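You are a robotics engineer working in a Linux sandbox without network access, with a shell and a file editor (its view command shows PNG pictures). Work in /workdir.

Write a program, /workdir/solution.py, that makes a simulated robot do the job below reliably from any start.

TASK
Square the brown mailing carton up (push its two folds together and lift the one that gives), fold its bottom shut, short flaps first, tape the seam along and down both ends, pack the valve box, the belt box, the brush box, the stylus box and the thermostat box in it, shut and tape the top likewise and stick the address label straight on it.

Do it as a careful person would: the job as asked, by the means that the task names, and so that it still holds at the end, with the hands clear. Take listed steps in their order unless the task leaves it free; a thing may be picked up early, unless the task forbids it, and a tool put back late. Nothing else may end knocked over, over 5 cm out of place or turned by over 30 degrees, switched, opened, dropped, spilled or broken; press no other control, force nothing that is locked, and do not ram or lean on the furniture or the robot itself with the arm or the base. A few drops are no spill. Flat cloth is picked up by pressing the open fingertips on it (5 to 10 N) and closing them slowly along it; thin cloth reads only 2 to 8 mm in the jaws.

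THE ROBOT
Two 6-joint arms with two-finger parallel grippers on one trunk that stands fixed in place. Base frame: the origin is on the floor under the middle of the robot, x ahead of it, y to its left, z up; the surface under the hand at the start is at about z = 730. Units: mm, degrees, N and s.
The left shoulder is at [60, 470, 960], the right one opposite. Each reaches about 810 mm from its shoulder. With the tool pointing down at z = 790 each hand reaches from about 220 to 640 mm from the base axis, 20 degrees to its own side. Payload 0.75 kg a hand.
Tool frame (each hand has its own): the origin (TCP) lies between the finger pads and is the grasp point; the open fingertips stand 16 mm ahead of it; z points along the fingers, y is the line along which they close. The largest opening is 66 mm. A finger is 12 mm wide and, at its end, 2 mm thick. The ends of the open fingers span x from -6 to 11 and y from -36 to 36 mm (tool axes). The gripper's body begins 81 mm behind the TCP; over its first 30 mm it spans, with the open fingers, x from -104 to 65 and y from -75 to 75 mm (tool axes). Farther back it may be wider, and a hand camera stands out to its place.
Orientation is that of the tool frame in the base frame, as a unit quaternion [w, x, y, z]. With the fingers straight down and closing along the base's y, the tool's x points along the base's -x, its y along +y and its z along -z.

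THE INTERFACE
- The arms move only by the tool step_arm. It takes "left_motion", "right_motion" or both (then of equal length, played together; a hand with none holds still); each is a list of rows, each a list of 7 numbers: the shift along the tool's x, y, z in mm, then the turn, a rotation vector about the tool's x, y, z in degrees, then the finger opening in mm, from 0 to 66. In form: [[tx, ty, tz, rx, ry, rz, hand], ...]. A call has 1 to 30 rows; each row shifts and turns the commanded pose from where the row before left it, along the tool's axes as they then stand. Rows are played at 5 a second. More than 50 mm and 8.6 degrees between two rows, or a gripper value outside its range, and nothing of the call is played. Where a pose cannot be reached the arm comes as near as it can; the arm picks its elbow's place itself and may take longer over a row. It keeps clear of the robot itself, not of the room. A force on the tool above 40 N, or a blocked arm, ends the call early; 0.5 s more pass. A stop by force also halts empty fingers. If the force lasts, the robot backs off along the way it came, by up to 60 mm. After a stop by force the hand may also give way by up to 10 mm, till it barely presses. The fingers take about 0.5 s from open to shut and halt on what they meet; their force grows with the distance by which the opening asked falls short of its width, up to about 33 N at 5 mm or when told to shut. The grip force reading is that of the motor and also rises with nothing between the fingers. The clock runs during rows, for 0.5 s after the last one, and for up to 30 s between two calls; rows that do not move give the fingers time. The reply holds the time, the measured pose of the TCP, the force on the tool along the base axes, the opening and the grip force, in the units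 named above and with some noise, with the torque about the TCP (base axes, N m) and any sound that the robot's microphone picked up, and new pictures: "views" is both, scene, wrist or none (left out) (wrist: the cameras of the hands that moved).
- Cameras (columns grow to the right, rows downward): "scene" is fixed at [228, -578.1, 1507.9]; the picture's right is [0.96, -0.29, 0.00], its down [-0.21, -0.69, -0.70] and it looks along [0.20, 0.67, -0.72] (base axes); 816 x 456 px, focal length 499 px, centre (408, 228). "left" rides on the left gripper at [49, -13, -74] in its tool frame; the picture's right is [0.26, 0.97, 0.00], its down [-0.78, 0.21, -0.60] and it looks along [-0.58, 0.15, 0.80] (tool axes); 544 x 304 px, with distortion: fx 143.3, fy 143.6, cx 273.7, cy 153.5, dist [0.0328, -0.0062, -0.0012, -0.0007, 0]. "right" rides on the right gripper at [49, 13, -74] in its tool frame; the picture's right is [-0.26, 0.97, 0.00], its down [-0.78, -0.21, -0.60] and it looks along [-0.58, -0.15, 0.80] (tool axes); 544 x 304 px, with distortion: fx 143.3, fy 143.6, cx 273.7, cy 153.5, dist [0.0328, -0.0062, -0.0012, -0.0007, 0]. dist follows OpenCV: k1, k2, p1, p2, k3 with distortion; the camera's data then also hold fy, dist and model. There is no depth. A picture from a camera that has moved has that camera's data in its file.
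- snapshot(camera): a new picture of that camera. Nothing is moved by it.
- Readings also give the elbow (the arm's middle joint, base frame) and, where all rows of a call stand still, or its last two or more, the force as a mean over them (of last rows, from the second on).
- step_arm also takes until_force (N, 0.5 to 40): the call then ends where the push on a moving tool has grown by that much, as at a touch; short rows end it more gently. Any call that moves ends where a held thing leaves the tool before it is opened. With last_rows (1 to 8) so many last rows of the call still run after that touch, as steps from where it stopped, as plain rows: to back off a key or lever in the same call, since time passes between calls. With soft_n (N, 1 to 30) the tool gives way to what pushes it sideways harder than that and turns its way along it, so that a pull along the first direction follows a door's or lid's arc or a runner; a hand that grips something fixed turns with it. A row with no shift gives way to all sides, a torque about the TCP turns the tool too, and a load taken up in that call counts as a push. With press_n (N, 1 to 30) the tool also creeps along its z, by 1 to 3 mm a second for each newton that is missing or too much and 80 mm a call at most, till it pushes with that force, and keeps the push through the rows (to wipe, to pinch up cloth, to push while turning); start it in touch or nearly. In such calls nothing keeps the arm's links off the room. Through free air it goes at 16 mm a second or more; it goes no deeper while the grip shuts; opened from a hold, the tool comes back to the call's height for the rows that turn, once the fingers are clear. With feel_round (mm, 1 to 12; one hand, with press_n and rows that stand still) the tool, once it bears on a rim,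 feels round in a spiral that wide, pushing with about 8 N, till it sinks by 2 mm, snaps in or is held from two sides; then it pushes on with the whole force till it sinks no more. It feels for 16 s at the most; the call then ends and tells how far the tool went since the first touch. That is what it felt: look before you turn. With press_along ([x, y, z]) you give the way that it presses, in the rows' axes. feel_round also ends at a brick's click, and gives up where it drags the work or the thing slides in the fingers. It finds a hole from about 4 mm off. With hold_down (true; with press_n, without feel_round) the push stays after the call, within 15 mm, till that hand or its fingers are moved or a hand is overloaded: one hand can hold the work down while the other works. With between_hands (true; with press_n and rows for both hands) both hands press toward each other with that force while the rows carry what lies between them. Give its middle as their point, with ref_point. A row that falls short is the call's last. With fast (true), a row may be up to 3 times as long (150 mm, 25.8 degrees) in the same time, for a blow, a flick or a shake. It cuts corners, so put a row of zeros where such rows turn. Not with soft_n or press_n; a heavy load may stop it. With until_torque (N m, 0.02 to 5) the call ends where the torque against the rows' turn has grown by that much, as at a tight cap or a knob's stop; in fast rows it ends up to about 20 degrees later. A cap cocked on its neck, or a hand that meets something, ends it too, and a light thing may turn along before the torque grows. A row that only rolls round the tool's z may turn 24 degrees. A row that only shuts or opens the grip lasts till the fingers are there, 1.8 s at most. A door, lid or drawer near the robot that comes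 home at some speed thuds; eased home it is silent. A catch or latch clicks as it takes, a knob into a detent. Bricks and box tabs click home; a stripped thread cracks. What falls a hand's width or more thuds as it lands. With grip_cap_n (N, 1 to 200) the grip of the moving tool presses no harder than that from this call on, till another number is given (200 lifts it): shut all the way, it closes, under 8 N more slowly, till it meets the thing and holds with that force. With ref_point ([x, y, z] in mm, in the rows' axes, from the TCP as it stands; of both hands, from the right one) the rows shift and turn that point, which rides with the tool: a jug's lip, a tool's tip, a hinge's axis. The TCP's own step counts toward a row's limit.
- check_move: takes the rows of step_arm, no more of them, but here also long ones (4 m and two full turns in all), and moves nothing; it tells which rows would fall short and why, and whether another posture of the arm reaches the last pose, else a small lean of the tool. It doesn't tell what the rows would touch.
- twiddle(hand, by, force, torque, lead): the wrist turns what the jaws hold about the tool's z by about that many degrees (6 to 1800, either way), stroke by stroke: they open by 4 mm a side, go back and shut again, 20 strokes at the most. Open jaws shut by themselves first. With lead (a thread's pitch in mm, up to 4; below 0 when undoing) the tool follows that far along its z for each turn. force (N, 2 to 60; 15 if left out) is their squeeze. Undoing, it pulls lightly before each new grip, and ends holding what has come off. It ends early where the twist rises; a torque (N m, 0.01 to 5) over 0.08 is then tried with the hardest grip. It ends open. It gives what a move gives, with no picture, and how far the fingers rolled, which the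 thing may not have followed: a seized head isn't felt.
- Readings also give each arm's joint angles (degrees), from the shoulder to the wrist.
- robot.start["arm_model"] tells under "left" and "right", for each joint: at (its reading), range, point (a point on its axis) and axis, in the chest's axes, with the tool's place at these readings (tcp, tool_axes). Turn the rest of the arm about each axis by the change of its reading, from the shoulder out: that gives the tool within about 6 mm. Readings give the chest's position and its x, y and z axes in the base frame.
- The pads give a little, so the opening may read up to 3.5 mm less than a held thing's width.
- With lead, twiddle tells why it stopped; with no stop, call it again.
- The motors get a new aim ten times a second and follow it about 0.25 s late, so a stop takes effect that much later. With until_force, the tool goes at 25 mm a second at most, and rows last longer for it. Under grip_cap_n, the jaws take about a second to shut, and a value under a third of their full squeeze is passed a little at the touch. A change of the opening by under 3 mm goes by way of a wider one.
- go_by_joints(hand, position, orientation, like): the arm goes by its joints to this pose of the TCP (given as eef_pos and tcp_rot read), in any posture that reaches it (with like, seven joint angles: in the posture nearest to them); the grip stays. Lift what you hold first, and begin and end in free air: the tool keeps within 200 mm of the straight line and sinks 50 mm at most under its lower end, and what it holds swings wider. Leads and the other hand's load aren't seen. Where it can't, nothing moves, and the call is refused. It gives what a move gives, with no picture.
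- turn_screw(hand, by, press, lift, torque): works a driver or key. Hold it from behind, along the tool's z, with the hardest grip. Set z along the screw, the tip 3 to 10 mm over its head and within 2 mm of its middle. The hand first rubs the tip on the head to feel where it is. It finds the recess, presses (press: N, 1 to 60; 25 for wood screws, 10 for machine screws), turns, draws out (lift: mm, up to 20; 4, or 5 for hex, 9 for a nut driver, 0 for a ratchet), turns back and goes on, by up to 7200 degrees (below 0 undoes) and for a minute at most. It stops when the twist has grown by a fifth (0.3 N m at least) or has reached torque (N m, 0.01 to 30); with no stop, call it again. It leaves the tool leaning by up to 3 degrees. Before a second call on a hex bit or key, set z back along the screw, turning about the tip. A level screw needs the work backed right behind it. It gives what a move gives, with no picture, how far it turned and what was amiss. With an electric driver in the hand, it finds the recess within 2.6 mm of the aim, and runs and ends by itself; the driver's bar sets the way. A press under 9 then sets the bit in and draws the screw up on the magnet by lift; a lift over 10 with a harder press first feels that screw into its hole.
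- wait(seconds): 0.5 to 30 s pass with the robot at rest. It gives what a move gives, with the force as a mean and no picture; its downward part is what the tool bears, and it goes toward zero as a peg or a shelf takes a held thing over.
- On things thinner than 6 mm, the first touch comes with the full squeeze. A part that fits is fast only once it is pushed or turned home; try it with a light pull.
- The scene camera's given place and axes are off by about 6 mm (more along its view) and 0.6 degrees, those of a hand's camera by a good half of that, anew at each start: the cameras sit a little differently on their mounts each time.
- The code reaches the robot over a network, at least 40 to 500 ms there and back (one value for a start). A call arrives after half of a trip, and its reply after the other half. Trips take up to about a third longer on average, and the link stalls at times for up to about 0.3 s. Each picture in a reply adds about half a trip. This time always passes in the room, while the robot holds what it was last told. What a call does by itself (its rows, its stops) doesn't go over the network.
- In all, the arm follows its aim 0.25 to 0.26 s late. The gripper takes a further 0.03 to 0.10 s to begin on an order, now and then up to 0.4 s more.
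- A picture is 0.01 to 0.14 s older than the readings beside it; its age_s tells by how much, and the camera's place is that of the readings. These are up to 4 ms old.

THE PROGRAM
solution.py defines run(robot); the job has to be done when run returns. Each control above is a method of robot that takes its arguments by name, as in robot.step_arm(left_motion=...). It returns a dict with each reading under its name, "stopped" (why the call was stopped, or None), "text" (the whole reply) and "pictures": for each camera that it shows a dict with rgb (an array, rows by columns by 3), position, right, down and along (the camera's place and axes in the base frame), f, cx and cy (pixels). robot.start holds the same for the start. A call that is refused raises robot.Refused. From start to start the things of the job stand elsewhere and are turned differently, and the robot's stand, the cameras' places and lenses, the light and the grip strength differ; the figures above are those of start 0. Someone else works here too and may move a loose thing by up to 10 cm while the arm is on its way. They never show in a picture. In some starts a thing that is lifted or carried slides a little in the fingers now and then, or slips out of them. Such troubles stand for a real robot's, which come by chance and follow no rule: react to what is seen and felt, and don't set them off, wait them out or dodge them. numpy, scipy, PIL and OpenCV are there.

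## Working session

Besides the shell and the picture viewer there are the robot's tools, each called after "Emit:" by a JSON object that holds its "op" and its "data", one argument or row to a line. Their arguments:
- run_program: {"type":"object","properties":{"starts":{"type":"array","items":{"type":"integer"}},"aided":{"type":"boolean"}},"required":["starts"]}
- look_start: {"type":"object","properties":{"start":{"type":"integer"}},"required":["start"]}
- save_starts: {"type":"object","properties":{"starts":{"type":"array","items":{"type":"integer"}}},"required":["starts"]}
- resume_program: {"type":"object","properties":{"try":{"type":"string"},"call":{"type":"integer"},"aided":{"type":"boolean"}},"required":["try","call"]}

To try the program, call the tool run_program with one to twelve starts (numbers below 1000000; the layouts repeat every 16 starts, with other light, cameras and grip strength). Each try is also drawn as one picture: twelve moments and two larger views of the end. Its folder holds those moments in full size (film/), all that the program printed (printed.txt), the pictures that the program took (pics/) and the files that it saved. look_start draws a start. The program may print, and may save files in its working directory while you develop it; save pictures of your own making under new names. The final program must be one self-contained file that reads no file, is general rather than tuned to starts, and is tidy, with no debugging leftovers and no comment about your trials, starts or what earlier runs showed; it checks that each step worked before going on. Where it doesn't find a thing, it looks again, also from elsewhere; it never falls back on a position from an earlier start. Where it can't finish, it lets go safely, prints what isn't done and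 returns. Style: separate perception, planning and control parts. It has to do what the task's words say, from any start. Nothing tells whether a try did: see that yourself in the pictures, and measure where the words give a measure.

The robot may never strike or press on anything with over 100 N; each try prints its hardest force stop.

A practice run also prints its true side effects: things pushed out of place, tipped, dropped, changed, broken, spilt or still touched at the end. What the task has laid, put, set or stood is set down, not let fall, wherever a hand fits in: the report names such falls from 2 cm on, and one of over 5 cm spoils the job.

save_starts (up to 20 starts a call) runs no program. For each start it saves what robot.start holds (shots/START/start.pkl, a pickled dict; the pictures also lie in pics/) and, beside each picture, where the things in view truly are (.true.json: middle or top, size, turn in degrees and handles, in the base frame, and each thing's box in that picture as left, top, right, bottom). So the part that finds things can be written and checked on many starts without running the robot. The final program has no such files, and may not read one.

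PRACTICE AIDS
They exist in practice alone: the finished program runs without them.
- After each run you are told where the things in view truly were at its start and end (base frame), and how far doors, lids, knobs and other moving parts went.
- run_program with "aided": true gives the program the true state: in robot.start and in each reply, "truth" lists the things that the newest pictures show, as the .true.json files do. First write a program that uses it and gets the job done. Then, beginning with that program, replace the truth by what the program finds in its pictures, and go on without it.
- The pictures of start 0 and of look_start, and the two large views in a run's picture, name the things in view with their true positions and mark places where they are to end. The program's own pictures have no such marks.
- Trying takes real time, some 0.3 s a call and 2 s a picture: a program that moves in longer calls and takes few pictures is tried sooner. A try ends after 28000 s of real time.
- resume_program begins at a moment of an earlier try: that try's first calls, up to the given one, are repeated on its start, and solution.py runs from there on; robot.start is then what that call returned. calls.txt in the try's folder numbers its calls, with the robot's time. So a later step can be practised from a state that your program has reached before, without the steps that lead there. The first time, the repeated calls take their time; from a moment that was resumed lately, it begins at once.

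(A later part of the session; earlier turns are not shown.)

```bash
cd /workdir; python3 - <<'E'
import cv2,glob,numpy as np
d='/workdir/runs/055_start0/'
rows=[]
for t in 'abcdef':
    r=cv2.imread(glob.glob(d+f'v*right{t}.png')[0]); s=cv2.imread(glob.glob(d+f'v*scene{t}.png')[0])[130:330,250:510]
    rows.append(cv2.hconcat([r,cv2.resize(s,(395,304),interpolation=cv2.INTER_CUBIC)]))
cv2.imwrite('/workdir/viz/m.png',cv2.vconcat([cv2.hconcat(rows[i:i+2]) for i in(0,2,4)]))
import pickle
for r in pickle.load(open(d+'log.pkl','rb')):
    c=[t for t in r.get('truth',[]) if t['name'].endswith('carton')]
    print(r['n'],r.get('heard') or '',c and (c[0]['centre'][:2],c[0]['yaw']),end='; ')
E
```

```text
0  ([439.0, 77.0], -78.0); 353  ([439.0, 77.0], -78.0); 354  ([447.0, 107.0], -83.0); 355  ([447.0, 107.0], -83.0); 356  ([447.0, 107.0], -83.0); 357  ([447.0, 107.0], -83.0); 358  ([447.0, 107.0], -83.0); 359  ([447.0, 107.0], -83.0); 360  ([447.0, 107.0], -83.0); 361  ([447.0, 107.0], -83.0); 362  ([447.0, 107.0], -83.0); 363  ([447.0, 107.0], -83.0); 364  ([447.0, 107.0], -83.0); 365  ([447.0, 107.0], -83.0); 366  ([447.0, 107.0], -83.0); 367  ([447.0, 107.0], -83.0); 368  ([447.0, 107.0], -83.0); 369  ([447.0, 107.0], -83.0); 370  ([447.0, 107.0], -83.0); 371  ([447.0, 106.0], -83.0); 372  ([447.0, 106.0], -83.0); 373  ([447.0, 106.0], -83.0); 374  ([447.0, 106.0], -83.0); 375  ([447.0, 107.0], -83.0); 376  ([447.0, 107.0], -83.0); 377  ([447.0, 107.0], -83.0); 378  ([447.0, 107.0], -83.0); 
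```

View /workdir/viz/m.png

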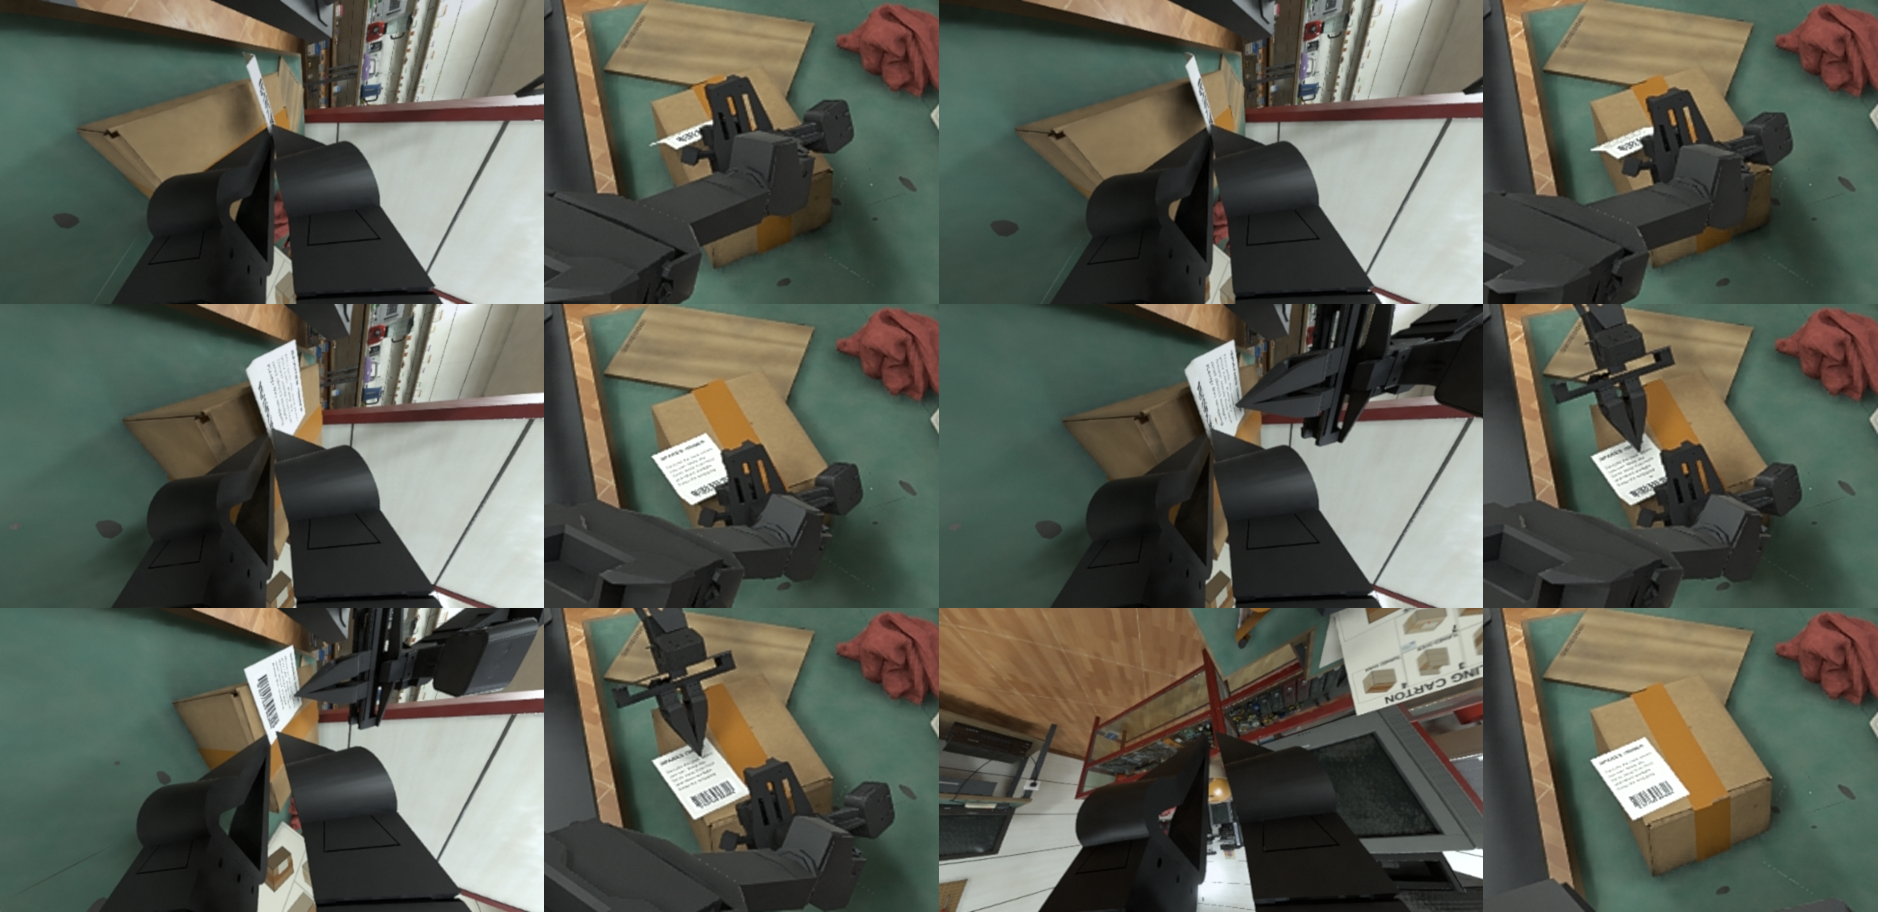

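```bash
cd /workdir; ls; wc -l src/* dev/*.py; cat src/a_geometry.py src/b_control.py
```

```text
crop.py
dev
last.sh
mont.py
pics
rep.sh
runs
shots
solution.py
src
start0
viz
  133 src/a_geometry.py
  193 src/b_control.py
  388 src/d_job.py
   17 dev/dry.py
   65 dev/edgefit.py
  112 dev/exp.py
   11 dev/gunlog.py
    9 dev/lg.py
  252 dev/lib.py
   28 dev/s_gun.py
   33 dev/s_tape.py
   23 dev/t_box.py
   37 dev/t_cal.py
   43 dev/t_cal2.py
   21 dev/t_geo.py
    9 dev/t_gunik.py
   23 dev/t_id.py
   15 dev/t_press.py
   10 dev/t_r.py
   17 dev/t_stiff.py
   16 dev/t_table.py
    6 dev/tails.py
   29 dev/x_tape1.py
 1490 total
import numpy as np
import cv2
from scipy.optimize import least_squares
from scipy.spatial.transform import Rotation


# ======================================================================================
# Geometry and kinematics (mm, degrees, N; base frame unless told otherwise)
# ======================================================================================

def vec(*a):
    return np.array(a, float)


X, Y, Z = np.eye(3)


def unit(v):
    return np.asarray(v, float) / np.linalg.norm(v)


def cos_sin(angle):
    return np.cos(np.radians(angle)), np.sin(np.radians(angle))


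def heading(angle):
    return vec(*cos_sin(angle), 0)


def bearing(v):
    return np.degrees(np.arctan2(v[1], v[0]))


def wrap(angle, period=360.0):
    return (angle + period / 2) % period - period / 2


def rx(angle):
    c, s = cos_sin(angle)
    return np.array([[1, 0, 0], [0, c, -s], [0, s, c]])


def ry(angle):
    c, s = cos_sin(angle)
    return np.array([[c, 0, s], [0, 1, 0], [-s, 0, c]])


def rz(angle):
    c, s = cos_sin(angle)
    return np.array([[c, -s, 0], [s, c, 0], [0, 0, 1]])


def rot(rotvec):
    return cv2.Rodrigues(np.radians(np.asarray(rotvec, float)))[0]


def rotvec(R):
    return Rotation.from_matrix(R).as_rotvec(degrees=True)


def cross(a, b):
    return vec(a[1] * b[2] - a[2] * b[1], a[2] * b[0] - a[0] * b[2], a[0] * b[1] - a[1] * b[0])


def pointing(yaw, pitch, roll=0.0):
    """Tool axes with the fingers toward `yaw`, `pitch` below level; at roll 0 they close sideways."""
    return rz(yaw) @ ry(90 + pitch) @ rz(roll)


SIDE = {'left': 1, 'right': -1}
JOINT_LOW = vec(-175, -104, 2, -175, -105, -175)
JOINT_HIGH = vec(175, 70, 178, 175, 126, 175)
JOINT_SIGN = {'left': vec(-1, 1, 1, -1, 1, -1), 'right': np.ones(6)}
UPPER_ARM, FOREARM, WRIST_TO_TCP = vec(60, 0, 300), 300.0, 200.0


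def shoulder(hand):
    return vec(60, 470 * SIDE[hand], 960)


def chain(hand, q):
    """Points and directions of the six joint axes, and the tool pose."""
    R1 = rz(q[0])
    R2 = R1 @ ry(q[1])
    R3 = R2 @ ry(q[2])
    R4 = R3 @ rz(q[3])
    R6 = R4 @ ry(q[4]) @ rz(q[5])
    base = shoulder(hand)
    elbow = base + R2 @ UPPER_ARM
    wrist = elbow + FOREARM * R3[:, 2]
    points = np.array([base, base, elbow, wrist, wrist, wrist])
    axes = np.array([Z, R1[:, 1], R1[:, 1], R3[:, 2], R4[:, 1], R6[:, 2]])
    return points, axes, wrist + WRIST_TO_TCP * R6[:, 2], R6


def forward(hand, q):
    return chain(hand, q)[2:]


def postures(hand, p, R):
    """All joint vectors (elbow up) that put the tool at this pose."""
    w = p - WRIST_TO_TCP * R[:, 2] - shoulder(hand)
    upper, d = np.linalg.norm(UPPER_ARM), np.linalg.norm(w)
    if not 60 < d < upper + FOREARM - 1:
        return []
    crook = np.degrees(np.arctan2(UPPER_ARM[0], UPPER_ARM[2]))
    q1 = bearing(w)
    q2 = np.degrees(np.arctan2(np.hypot(w[0], w[1]), w[2])
                    - np.arccos((upper ** 2 + d ** 2 - FOREARM ** 2) / (2 * upper * d))) - crook
    q3 = 180 + crook - np.degrees(np.arccos((upper ** 2 + FOREARM ** 2 - d ** 2) / (2 * upper * FOREARM)))
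    M = (rz(q1) @ ry(q2 + q3)).T @ R
    found = []
    for s in (1, -1):
        q = vec(q1, q2, q3, bearing(s * M[:2, 2]), s * np.degrees(np.arccos(np.clip(M[2, 2], -1, 1))),
                bearing((-s * M[2, 0], s * M[2, 1])))
        if (q >= JOINT_LOW).all() and (q <= JOINT_HIGH).all():
            found.append(q)
    return found


def inverse(hand, p, R, near=vec(0, 0, 90, 0, 60, 0)):
    return min(postures(hand, p, R), key=lambda q: np.abs(q - near)[3:].sum(), default=None)


def read_pose(reply, hand):
    w, x, y, z = reply[hand + '_tcp_rot']
    return vec(*reply[hand + '_eef_pos']), Rotation.from_quat([x, y, z, w]).as_matrix()


def read_joints(reply, hand):
    coarse = vec(*reply[hand + '_joint angles'])[[0, 1, 3, 4, 5, 6]] * JOINT_SIGN[hand]
    fine = inverse(hand, *read_pose(reply, hand), coarse)
    return fine if fine is not None and np.abs(fine - coarse).max() < 1 else coarse
# ======================================================================================
# Control: true poses and wanted forces are turned into rows for the soft, sagging arms
# ======================================================================================

STIFFNESS = np.radians(vec(43, 265, 227, 10, 37, 10.4))     # N m per degree of each joint
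FRICTION = vec(0.22, 0.57, 0.45, 0.17, 0.11, 0.33)          # degrees by which a joint stops short
UNCARRIED = (0.7, 0.8, 0.1)                                 # kg that sag at elbow, wrist and hand
FINGERTIP = vec(0, 0, 16)
NO_FORCE = np.zeros(3)


class Trouble(Exception):
    """A step did not come off."""


class Way:
    """A way point: the tool's point `at` goes to `p` and pushes there with the force `push`."""

    def __init__(self, p, R, grip=None, push=NO_FORCE, at=np.zeros(3)):
        self.R, self.grip, self.push, self.at = R, grip, np.asarray(push, float), at
        self.p = np.asarray(p, float)

    def point(self, at):
        return self.p + self.R @ (at - self.at)

    def toward(self, goal, share):
        start = self.point(goal.at)
        return Way(start + share * (goal.p - start), self.R @ rot(share * rotvec(self.R.T @ goal.R)),
                   goal.grip, self.push + share * (goal.push - self.push), goal.at)

    def moved(self, shift=NO_FORCE, grip=None, push=NO_FORCE):
        return Way(self.p + shift, self.R, grip, push, self.at)

    @property
    def tcp(self):
        return self.p - self.R @ self.at


class Arm:
    """One arm's calibration, what it was last told, and the model of its sag and friction."""

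    def __init__(self, hand):
        self.hand = hand
        self.offset = np.zeros(6)       # true joint angles less the read ones
        self.mount = np.zeros(6)        # turn and shift of the hand camera on its mount
        self.bias = np.zeros(6)         # what the sag model was seen to miss
        self.drag = np.zeros(6)         # the way in which each joint last slid
        self.load = (0.0, np.zeros(3))  # mass and centre of what the hand carries
        self.grip = 66.0
        self.q = self.aim = self.command = None

    def lead(self, q, way, drag):
        """By how much the motors must be told to go beyond q to get there and push as wanted."""
        points, axes, tcp, R = chain(self.hand, q)
        loads = [(points[2], 9.81 * UNCARRIED[0] * Z, 2), (points[3], 9.81 * UNCARRIED[1] * Z, 3),
                 (tcp - 100 * R[:, 2], 9.81 * UNCARRIED[2] * Z, 6),
                 (tcp + R @ self.load[1], 9.81 * self.load[0] * Z, 6), (tcp + R @ way.at, way.push, 6)]
        torque = np.zeros(6)
        for place, force, joints in loads:
            torque[:joints] += (np.cross(place - points, force) * axes).sum(1)[:joints] / 1000
        return torque / STIFFNESS + drag * FRICTION + self.bias

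    def rows(self, steps):
        """Rows for a list of (joint angles, way point), each with the state that it leaves."""
        q, drag, command, grip, out = self.q, self.drag, self.command, self.grip, []
        for q_next, way in steps:
            drag = np.clip(drag + (q_next - q) / 0.25, -1, 1)
            q, grip = q_next, grip if way.grip is None else float(way.grip)
            p, R = forward(self.hand, q - self.offset + self.lead(q, way, drag))
            shift, turn = command[1].T @ (p - command[0]), rotvec(command[1].T @ R)
            shift *= min(1, 49.5 / max(np.linalg.norm(shift), 1e-9))
            turn *= min(1, 8.5 / max(np.linalg.norm(turn), 1e-9))
            command = (command[0] + command[1] @ shift, command[1] @ rot(turn))
            out.append(([float(v) for v in (*shift, *turn, grip)], (q, way, drag, command, grip)))
        return out

    def solve(self, ways):
        q, steps = self.q, []
        for way in ways:
            q_next = inverse(self.hand, way.tcp, way.R, q)
            if q_next is None or np.abs(q_next - q).max() > 45:
                raise Trouble(f'the {self.hand} hand cannot reach {way.p.round()}')
            q = q_next
            steps.append((q, way))
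        return steps


class Body:
    """Both arms and the link to the robot."""

    def __init__(self, robot):
        self.robot, self.reply = robot, robot.start
        self.arms = {hand: Arm(hand) for hand in SIDE}
        self.sounds = []

    def joints(self, hand):
        return read_joints(self.reply, hand) + self.arms[hand].offset

    def where(self, hand, at=np.zeros(3)):
        """The measured true pose, as a way point of the tool's point `at`."""
        p, R = forward(hand, self.joints(hand))
        return Way(p + R @ at, R, at=at)

    def aim(self, hand):
        return self.arms[hand].aim

    def width(self, hand):
        return self.reply[hand + '_grip_width']

    def force(self, hand):
        return vec(*self.reply.get(hand + '_mean force', self.reply[hand + '_force']))

    def anchor(self, hand, q=None):
        """Gives the arm an absolute command, so that the rows after it start from a known one."""
        arm = self.arms[hand]
        now = self.joints(hand)
        q = now if q is None else q
        arm.q, arm.aim = q, Way(*forward(hand, q))
        arm.drag, arm.bias = np.clip((q - now) / 0.25, -1, 1), np.zeros(6)
        told = q - arm.offset + arm.lead(q, arm.aim, arm.drag)
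        arm.command = p, R = forward(hand, told)
        x, y, z, w = Rotation.from_matrix(R).as_quat()
        like = np.insert(told * JOINT_SIGN[hand], 2, 0.0)
        self.reply = self.robot.go_by_joints(hand=hand, position=p.tolist(), orientation=[w, x, y, z],
                                             like=like.tolist())

    def play(self, steps, still=0, **options):
        """Plays (joint angles, way point) steps of one or both arms together."""
        count = max(len(s) for s in steps.values()) + still
        rows = {hand: self.arms[hand].rows(s + s[-1:] * (count - len(s))) for hand, s in steps.items()}
        for first in range(0, count, 30):
            part = {hand: r[first:first + 30] for hand, r in rows.items()}
            self.reply = self.robot.step_arm(**{hand + '_motion': [row for row, _ in r] for hand, r in part.items()},
                                             **options)
            self.sounds += self.reply.get('heard', '').replace(',', ' ').split()
            for hand, r in part.items():
                arm = self.arms[hand]
                arm.q, arm.aim, arm.drag, arm.command, arm.grip = r[-1][1]
            if self.reply['stopped']:
                for hand in part:
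                    arm = self.arms[hand]
                    arm.q, arm.aim, arm.command = self.joints(hand), self.where(hand), read_pose(self.reply, hand)
                raise Trouble(self.reply['stopped'])

    def move(self, speed=30.0, turn=6.0, still=0, **paths):
        """Straight moves through way points, given by hand; the two hands keep in step."""
        paths = {hand: [w] if isinstance(w, Way) else w for hand, w in paths.items()}
        last = {hand: self.arms[hand].aim for hand in paths}
        fine = {hand: [] for hand in paths}
        for goals in zip(*paths.values()):
            pairs = [(last[hand], goal) for hand, goal in zip(paths, goals)]
            count = max(int(np.ceil(max(np.linalg.norm(b.p - a.point(b.at)) / speed,
                                        np.linalg.norm(b.tcp - a.tcp) / 40,
                                        np.linalg.norm(rotvec(a.R.T @ b.R)) / turn,
                                        np.linalg.norm(b.push - a.push) / 4, 1e-3))) for a, b in pairs)
            for hand, (a, b) in zip(paths, pairs):
                fine[hand] += [a.toward(b, (i + 1) / count) for i in range(count)]
                last[hand] = b
        self.play({hand: self.arms[hand].solve(ways) for hand, ways in fine.items()}, still)

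    def swing(self, grip=None, **goals):
        """Moves in free air, straight in the joints, to joint angles given by hand."""
        count = 1
        while True:
            steps = {}
            for hand, goal in goals.items():
                start = self.arms[hand].q
                path = [start + (goal - start) * i / count for i in range(count + 1)]
                steps[hand] = [(q, Way(*forward(hand, q), grip)) for q in path]
            excess = max(max(np.linalg.norm(b.p - a.p) / 42, np.linalg.norm(rotvec(a.R.T @ b.R)) / 7.5,
                             np.abs(qb - qa).max() / 12)
                         for s in steps.values() for (qa, a), (qb, b) in zip(s, s[1:]))
            if excess <= 1:
                return self.play({hand: s[1:] for hand, s in steps.items()})
            count = max(count + 1, int(count * excess))

    def wait(self, seconds):
        self.reply = self.robot.wait(seconds=seconds)

    def settle(self, *hands, within=1.5, tries=2):
        """In free air: takes out what the arms are seen to lie off their aims."""
        for _ in range(tries):
            off = [hand for hand in hands
                   if np.linalg.norm(self.where(hand, self.aim(hand).at).p - self.aim(hand).p) > within]
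            if not off:
                return
            for hand in off:
                arm = self.arms[hand]
                miss = arm.q - self.joints(hand)
                miss[np.abs(miss) < 0.07] = 0
                arm.bias = np.clip(arm.bias + miss, -4, 4)
                arm.drag = np.where(miss * arm.drag < 0, 0.8 * np.sign(miss), arm.drag)
            self.play({hand: [(self.arms[hand].q, self.aim(hand))] for hand in off})
```

```bash
cd /workdir; cat src/d_job.py
```

```text
# ======================================================================================
# Planning: the steps of the job, as way points in the frames of the things
# ======================================================================================

HANDS = {'left': -1, 'right': 1}        # the end of the carton at which each hand works
PARK = {'left': vec(-20, -25, 95, 0, 80, 0), 'right': vec(-15, -25, 95, 0, 80, 0)}

BOXES = {'valve': (104, 38, 38), 'belt': (84, 55, 24), 'brush': (66, 42, 28), 'stylus': (50, 36, 22), 'thermostat': (46, 46, 32)}
# Where each box goes in the carton (u, v), how far along it the fingers hold it, and the pitch that fits the hand in.
SLOTS = {'valve': (-50, 36, 20, 96), 'belt': (54, 32, 18, 98), 'brush': (-60, -36, 16, 101),
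         'stylus': (64, -36, 12, 105), 'thermostat': (5, -36, 0, 79)}

GUN_TO_TOOL = pointing(0, 90, 180)
GUN_GRIP, GUN_ROLLER, GUN_RIM, GUN_MASS = vec(-44, -17.5, -7), vec(141, -48, 0), vec(141, -48, -29), vec(25, 0, 0)


def on_gun(point):
    """A point of the held tape gun, in the tool's frame."""
    return GUN_TO_TOOL.T @ (point - GUN_GRIP)


def ease(hand, way):
    """How far, in degrees, the wrist stays from its stops and from being straight at this way point."""
    return max((min(q[4], 180 - np.abs(q[[3, 5]]).max()) for q in postures(hand, way.tcp, way.R)), default=-99)


class Place:
    """Where a thing stands: its origin and the way its first axis points."""

    def __init__(self, origin, yaw):
        self.origin, self.yaw, self.R = np.asarray(origin, float), yaw, rz(yaw)

    def point(self, *local):
        return self.origin + self.R @ vec(*local)

    def local(self, point):
        return (point - self.origin) @ self.R

    def way(self, local, R, grip=None, push=NO_FORCE, at=FINGERTIP):
        return Way(self.point(*local), self.R @ R, grip, self.R @ push, at)


class Job:
    def __init__(self, body, eyes):
        self.body, self.eyes = body, eyes

    def approach(self, grip=None, wrist_up=(), **ways):
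        """Swings to way points in free air; the hands named in `wrist_up` bend their wrists the other way."""
        goals = {}
        for hand, way in ways.items():
            found = [q for q in postures(hand, way.tcp, way.R) if (q[4] < 0) == (hand in wrist_up)]
            if not found:
                raise Trouble(f'the {hand} hand cannot reach {way.p.round()}')
            goals[hand] = found[0]
        self.body.swing(grip, **goals)

    def park(self, *hands):
        self.body.swing(**{hand: PARK[hand] for hand in hands or HANDS})

    def both(self, make, *specs, hands=HANDS, **options):
        self.body.move(**{hand: [make(HANDS[hand], *spec) for spec in specs] for hand in hands}, **options)

    def enter(self, make, *spec, hands=HANDS, wrist_up=()):
        self.approach(make(1, *spec).grip, wrist_up, **{hand: make(HANDS[hand], *spec) for hand in hands})

    # ---- carrying the carton between both hands ----

    @staticmethod
    def clasp(spot, grip, spins, lift=0.2):
        """Way points of both hands' open fingertips on a spot of the end walls."""
        def make(end, centre, yaw, roll, pitches, gap, squeeze):
            G, R = rz(yaw) @ rx(roll), pointing(90 + 90 * end, pitches[end > 0], spins[end > 0])
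            return Way(centre + G @ (spot + end * (113.5 + gap) * X), G @ R,
                       grip, -end * squeeze * G[:, 0] + lift / 2 * squeeze * Z, FINGERTIP)
        return make

    def stand_on_head(self, tube, goal):
        """Lifts the lying tube by its end walls and stands it on its top flaps."""
        hands = self.clasp(vec(0, -23, 5), 40, (0, 0))
        start, end = tube.origin + 83.5 * Z, goal.origin + 131.5 * Z
        middle = vec(*(start + end)[:2] / 2, 905)
        low, level = (20, 25), (0, 0)
        self.enter(hands, start + 130 * Z, tube.yaw, 0, low, 45, 0, wrist_up=['left'])
        self.both(hands, (start, tube.yaw, 0, low, 25, 0))
        self.body.settle('left', 'right', within=3)
        self.both(hands, (start, tube.yaw, 0, low, 0, 0), (start, tube.yaw, 0, low, 0, 7), speed=6)
        self.both(hands, (start + 50 * Z, tube.yaw, 0, low, 0, 7), (middle, (tube.yaw + goal.yaw) / 2, -45, (0, 0), 0, 7),
                  (end + 30 * Z, goal.yaw, -90, level, 0, 7), speed=15, turn=5)
        self.both(hands, (end - 2 * Z, goal.yaw, -90, level, 0, 7), speed=5)
        self.both(hands, (end - 2 * Z, goal.yaw, -90, level, 0, 0), (end, goal.yaw, -90, level, 25, 0), speed=8)
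        self.both(hands, (end + 130 * Z, goal.yaw, -90, level, 35, 0))
        self.park()

    def turn_over(self, carton, goal):
        """Lifts the carton off its top flaps and sets it down on its taped bottom."""
        hands = self.clasp(vec(0, 0, -10), 60, (0, 180))
        start, end = carton.origin + 131.5 * Z, goal.origin + 52.5 * Z
        middle = vec(*(start + end)[:2] / 2, 950)
        low, level, steep = (15, 35), (0, 0), (-48, -42)
        self.enter(hands, start + 80 * Z, carton.yaw, 0, (5, 30), 30, 0, wrist_up=['left'])
        self.both(hands, (start, carton.yaw, 0, low, 22, 0))
        self.body.settle('left', 'right', within=3)
        self.both(hands, (start, carton.yaw, 0, low, 0, 0), (start, carton.yaw, 0, low, 0, 7), speed=6)
        self.both(hands, (start + 30 * Z, carton.yaw, 0, (10, 30), 0, 7), (middle, goal.yaw, 0, level, 0, 7),
                  (middle, goal.yaw, 90, level, 0, 7), (middle, goal.yaw, 180, level, 0, 7),
                  (end + 25 * Z, goal.yaw, 180, steep, 0, 7), speed=15, turn=5)
        self.both(hands, (end - 2 * Z, goal.yaw, 180, steep, 0, 7), speed=5)
        self.both(hands, (end - 2 * Z, goal.yaw, 180, steep, 0, 0), (end, goal.yaw, 180, steep, 30, 0), speed=8)
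        self.both(hands, (end + 150 * Z, goal.yaw, 180, steep, 45, 0))
        self.park()

    def carry(self, carton, goal, loaded):
        """Moves the standing carton by its end walls: the empty one just clear of the table, the loaded one sliding."""
        hands = self.clasp(np.zeros(3), 60, (0, 0), 0.1 if loaded else 0.2)
        height, lift, pitches, squeeze = (66, 0, (32, 50), 6) if loaded else (140, 12, (22, 48), 7)
        start, end = carton.origin + height * Z, goal.origin + height * Z
        self.enter(hands, start + 120 * Z, carton.yaw, 0, (10, 48), 35, 0, wrist_up=['left'])
        self.both(hands, (start, carton.yaw, 0, pitches, 22, 0))
        self.body.settle('left', 'right', within=3)
        self.both(hands, (start, carton.yaw, 0, pitches, 0, 0), (start, carton.yaw, 0, pitches, 0, squeeze), speed=6)
        self.both(hands, (start + lift * Z, carton.yaw, 0, pitches, 0, squeeze), (end + lift * Z, goal.yaw, 0, pitches, 0, squeeze),
                  speed=10, turn=3)
        self.both(hands, (end - 2 * Z, goal.yaw, 0, pitches, 0, squeeze), (end - 2 * Z, goal.yaw, 0, pitches, 0, 0), speed=5)
        self.both(hands, (end, goal.yaw, 0, pitches, 15, 0), speed=8)
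        self.both(hands, (end + 130 * Z, goal.yaw, 0, (10, 48), 25, 0))
        self.park()

    # ---- flaps; `rim` has its origin in the middle of the opening, level with the long flaps' hinges ----

    def flare_long_flaps(self, rim):
        """Bends both long flaps outward, which makes room for the hands between them."""
        def finger(end, v, z, push=NO_FORCE):
            return rim.way((-15, -end * v, z), pointing(90 + 90 * end, 58, 90 + 90 * end), 0, push)

        def on_flap(end, angle, push):
            c, s = cos_sin(angle)
            return finger(end, 81.5 + 58 * s - 4 * c, 58 * c + 4 * s, push * vec(0, -end * c, -s))

        self.enter(finger, 58, 105)
        self.both(finger, (58, 58), speed=20)
        self.both(on_flap, (0, 0), (25, 1), (50, 1.5), (75, 2), (95, 2), speed=10)
        self.body.wait(3)
        self.mark('flared')
        self.both(on_flap, (70, 0), (40, 0), speed=15)
        self.both(finger, (100, 100))

    def fold_short_flaps(self, rim, loaded):
        """Folds both short flaps far beyond level and holds them there, so that they spring back to about level.
        In the loaded carton the tall boxes stop the left one early."""
        def finger(end, u, z, pitch, push=NO_FORCE):
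            return rim.way((end * u, 0, z), rx(12 * (end > 0)) @ pointing(90 + 90 * end, pitch, 90 + 90 * end), 30, push)

        def on_flap(end, angle, push):
            angle = min(angle, 130) if loaded and end < 0 else angle
            c, s = cos_sin(angle)
            return finger(end, 111.5 - 50 * s + 5 * c, -3.5 + 50 * c + 5 * s, np.interp(angle, (0, 90, 140), (60, 68, 76)),
                          -push * vec(end * c, 0, s))

        self.enter(finger, 140, 100, 60)
        self.both(finger, (135, 50, 60), speed=20)
        self.body.settle('left', 'right', within=3)
        self.both(on_flap, (0, 0), (30, 1.5), (60, 2.5), (90, 3), (115, 3.5), (145, 4), speed=9)
        self.body.wait(9)
        self.mark('short')
        self.both(on_flap, (90, 0), (55, 0), speed=15)
        self.both(finger, (100, 90, 60))

    def fold_long_flaps(self, rim, loaded):
        """Lifts the flared long flaps and creases them shut; they spring about half way back.
        On the loaded carton the left hand first lies across its short flap, and the hands take turns."""
        def finger(end, v, z, push=NO_FORCE):
            return rim.way((-10 + 20 * loaded * (end > 0), -end * v, z), pointing(85 + 85 * end, 50, 90 + 90 * end), 0, push)

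        def on_flap(end, angle, push):
            c, s = cos_sin(angle)
            v, z = (87 - 81 * s, 81 * c - 27) if angle < 0 else (81.5 - 48 * s + 5 * c, 48 * c + 5 * s)
            return finger(end, v, z, push * vec(0, end * c, -s))

        def across(z, push=0.0):
            return rim.way((-72, 28, z), pointing(0, 25), 0, -push * Z)

        if loaded:
            self.approach(0, left=across(90))
            self.body.move(left=[across(35), across(-6, 3), across(-8, 12)], speed=10)
        for hands in (['right'], ['left']) if loaded else (HANDS,):
            if hands == ['left']:
                self.body.move(left=[across(30), across(110)])
            self.enter(finger, 175, 80, hands=hands)
            self.both(finger, (175, 8), hands=hands, speed=20)
            self.both(on_flap, (-65, 0), (-45, 0), (-20, 1), (0, 1.5), (30, 2), (60, 2.5), (90, 3), (98, 6 + 3 * loaded), hands=hands, speed=11)
            self.mark('long')
        self.body.wait(8)
        self.both(on_flap, (70, 0), (30, 0), speed=15)
        self.both(finger, (90, 90))

    def hold_shut(self, rim):
        """The left hand presses both long flaps down, a finger on either side of the seam."""
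        def astride(z, push=0.0):
            return rim.way((-50, 0, z), pointing(-15, 60), 66, -push * Z)

        self.approach(66, left=astride(100))
        self.body.settle('left')
        self.body.move(left=[astride(60), astride(8, 5), astride(6, 12)], speed=10)

    # ---- the boxes ----

    def pack(self, name, box, rim):
        """Takes a box across its width and sets it down in its slot. `box` has its origin in the middle of its top."""
        body, size, (u, v, along, pitch) = self.body, BOXES[name], SLOTS[name]
        held, depth, clear = pointing(0, pitch), min(size[2] - 9, 18), min(size[1] + 22, 66)
        turns = (0, 90, 180, 270) if size[0] == size[1] else (0, 180)
        grasp = max((Place(box.origin, box.yaw + turn).way((along, 0, -depth), held) for turn in turns),
                    key=lambda way: min(ease('left', way), ease('left', way.moved(180 * Z))))
        aloft = grasp.moved((955 - grasp.p[2]) * Z)
        self.approach(clear, left=aloft)
        body.move(left=grasp.moved(45 * Z))
        body.settle('left')
        body.move(left=grasp, speed=12)
        body.move(left=grasp.moved(grip=0), still=2)
        body.arms['left'].load = (0.1, np.zeros(3))
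        body.move(left=aloft)
        slot, turn = Place(vec(*rim.point(u, v, 0)[:2], 730 + 11), rim.yaw), rx(8 * np.sign(v)) @ rz(180 * (u > 20))

        def over(height):
            return slot.way(turn @ vec(along, 0, size[2] - depth) + height * Z, turn @ held)

        self.approach(left=over(195))
        body.move(left=over(150))
        body.settle('left')
        body.move(left=over(30), speed=20)
        self.mark(name)
        body.move(left=over(0), speed=8)
        body.arms['left'].load = (0.0, np.zeros(3))
        body.move(left=over(0).moved(grip=min(size[1] + 10, 66)), still=2)
        body.move(left=over(190), speed=25)

    # ---- the tape gun ----

    @staticmethod
    def tipping(gun, q):
        """Steps that raise the gun's handle while its roller rests on the table, which spares the grip its weight."""
        steps, start = [], q
        for share in np.arange(1, 15) / 14:
            q = vec(*q[:3], start[3] + 55 * share, start[4] + (88 - start[4]) * share, start[5])
            for _ in range(8):
                points, axes, tcp, R = chain('right', q)
                rim = tcp + R @ on_gun(GUN_RIM)
                miss = gun.point(*GUN_RIM) - 25 * share * X + 12 * np.hypot(*R[2, :2]) * Z - rim
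                q[:3] += np.degrees(np.linalg.solve(np.cross(axes[:3], rim - points[:3]).T, miss))
            steps.append((q, Way(*forward('right', q))))
        return steps

    def take_gun(self, gun):
        body, arm = self.body, self.body.arms['right']
        grasp = gun.way(GUN_GRIP, GUN_TO_TOOL, at=np.zeros(3))
        self.approach(45, right=grasp.moved(110 * Z))
        body.move(right=grasp.moved(50 * Z))
        body.settle('right')
        body.move(right=grasp, speed=12)
        body.move(right=grasp.moved(grip=0), still=2)
        arm.load = (0.3, np.zeros(3))
        self.gun_path = [(arm.q, grasp)] + self.tipping(gun, arm.q)
        body.play({'right': self.gun_path[1:]})
        arm.load = (0.45, on_gun(GUN_MASS))
        body.move(right=body.aim('right').moved(25 * Z), speed=8)
        body.move(right=body.aim('right').moved(110 * Z), speed=25)
        self.gun_aloft = arm.q
        body.swing(right=vec(0, -25, 105, arm.q[3], 0, arm.q[5]))
        body.swing(right=vec(0, -25, 105, 0, -10, 0))

    def put_gun_back(self):
        body, arm = self.body, self.body.arms['right']
        body.swing(right=vec(0, -25, 105, 0, -10, 0))
        body.swing(right=vec(0, -25, 105, self.gun_aloft[3], 0, self.gun_aloft[5]))
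        body.swing(right=self.gun_aloft)
        body.move(right=self.gun_path[-1][1].moved(20 * Z), speed=25)
        body.move(right=self.gun_path[-1][1], speed=5)
        arm.load = (0.3, np.zeros(3))
        body.play({'right': self.gun_path[::-1]})
        arm.load = (0.0, np.zeros(3))
        body.move(right=body.aim('right').moved(grip=45), still=2)
        body.move(right=body.aim('right').moved(110 * Z), speed=20)
        self.park('right')

    def tape(self, rim, down=9.0):
        """One strip up the right wall, along the seam and down the left wall, while the left hand holds the carton.
        Tells whether the strip was heard to run in one piece."""
        body, trim, nose = self.body, np.zeros(3), on_gun(GUN_ROLLER)

        def roller(u, z, lean, along=0.0, down=0.0):
            c, s = cos_sin(lean)
            R = np.array([[s, c, 0], [0, 0, -1], [-c, s, 0]])
            return rim.way(trim + (u, 0, z + 1.5), R @ GUN_TO_TOOL, push=vec(along, 0, -down), at=nose)

        def roll(*specs, speed=5, until=lambda u, z: True, nudge=(0, 0), tries=5):
            for _ in range(tries):
                body.move(right=[roller(*spec) for spec in specs], speed=speed, turn=4)
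                u, v, z = rim.local(body.where('right', nose).p)
                self.mark(f'{specs[-1]} {u:.0f} {v:.0f} {z - 1.5:.0f} {trim} {body.width("right")} {body.reply.get("heard")} {body.force("right")}')
                trim[1] = np.clip(trim[1] - 0.6 * v, -25, 25)
                if until(u, z - 1.5):
                    return
                trim[[0, 2]] += nudge
                specs = specs[-1:]
            raise Trouble('the tape gun does not get round the corner')

        def aside(z, push=0.0):
            return rim.way((-35, 58, z), pointing(-45, 45), 0, -push * Z)

        ready = roller(180, 50, -8)
        body.swing(right=inverse('right', ready.tcp, ready.R, body.arms['right'].q))
        body.move(right=roller(152, -20, -8))
        body.move(right=roller(148, -50, -8), speed=10)
        body.settle('right', within=3)
        body.sounds.clear()
        free = body.width('right')
        roll((126, -50, -8, -5.5))
        roll((126, -25, -8, -5.5), speed=6)
        roll((126, -6, -8, -5.5), until=lambda u, z: z > -14, nudge=(0, 6))
        roll((126, -2, -8, -1), (126, 22, -8, -1), until=lambda u, z: z > 14, nudge=(0, 6), speed=7)
        roll((100, 20, -8, -1), until=lambda u, z: u < 104 and body.width('right') < free + 0.7, nudge=(-5, 3))
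        trim[[0, 2]] = 0
        roll((96, 12, -8, -1, down), (60, 12, -6, -1, down), speed=7, until=lambda u, z: z > 0, tries=1)
        roll((20, 12, -5, -1, down), speed=8)
        body.move(left=[body.aim('left').moved(25 * Z), aside(30)], speed=15)
        body.move(left=aside(2, 10), speed=8)
        roll((-30, 12, 0, -0.5, down), speed=8)
        roll((-65, 12, 17, 0, down - 1), speed=6)
        roll((-95, 12, 35, 0, down - 2), speed=6)
        roll((-112, 12, 44, 0, 4), (-126, 4, 51, 0, 2), (-128, -10, 53, 0, 2.5), speed=4,
             until=lambda u, z: u < -118 and z < 0, nudge=(-7, -3))
        trim[0] = 0
        roll((-126, -10, 53, 5, 2.5), speed=4)
        roll((-126, -32, 53, 5, 3), speed=6)
        roll((-126, -52, 53, 5, 3), speed=6, until=lambda u, z: z < -45, nudge=(0, -7))
        whole = 'snap' not in body.sounds and body.sounds.count('rip') >= 5
        body.sounds.clear()
        for z, lean, along in (-60, 32, 4), (-62, 22, 3):
            if 'snap' not in body.sounds:
                roll((-126, z, lean, along, 3), speed=3)
        trim[:] = 0
        body.move(right=[roller(-150, -58, 30), roller(-160, 30, 20), roller(-100, 70, 0)], speed=15)
        body.move(left=[aside(30), aside(110)])
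        self.park('left')
        return whole

    # ---- the label ----

    def take_label(self, label):
        """Pinches the end that overhangs the feeder and peels the label off. Its first axis points away from that end."""
        def tab(x, z, grip=None):
            return label.way((x - 57, 0, z), pointing(0, 20, 90), grip)

        self.approach(30, right=tab(-30, 90))
        self.body.move(right=tab(-15, 2), speed=20)
        self.body.settle('right')
        self.body.move(right=[tab(14, 2), tab(14, 2, 0)], speed=8, still=2)
        self.body.move(right=[tab(19, 25), tab(29, 55)], speed=4)
        self.body.move(right=tab(20, 130), speed=12)

    def lay_label(self, spot):
        """Lands the label's free end and rolls it down, so that its middle comes to `spot`."""
        body = self.body

        def pinch(u, z, grip=None):
            return spot.way((u, 0, z), pointing(180, 28, 90), grip)

        def finger(z, push=0.0):
            return spot.way((-20, 0, z), pointing(0, 50), 0, -push * Z)

        self.approach(right=pinch(19, 110))
        body.move(right=pinch(19, 78), speed=12)
        body.settle('right')
        self.mark('a')
        body.move(right=pinch(19, 60), speed=3)
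        self.mark('b')
        body.move(right=[pinch(-57 + np.sqrt(98 ** 2 - z ** 2), z) for z in (50, 40, 30, 20, 10, 6)], speed=4)
        self.mark('c')
        self.approach(0, left=finger(60))
        body.move(left=[finger(15), finger(4, 8)], speed=8)
        self.mark('d')
        body.move(right=[pinch(41, 7, 6), pinch(41, 7, 6)], still=2)
        body.move(right=[pinch(72, 10), pinch(95, 40)], speed=4)
        self.mark('e')
        body.move(left=finger(50))

    def mark(self, name):
        pass
```

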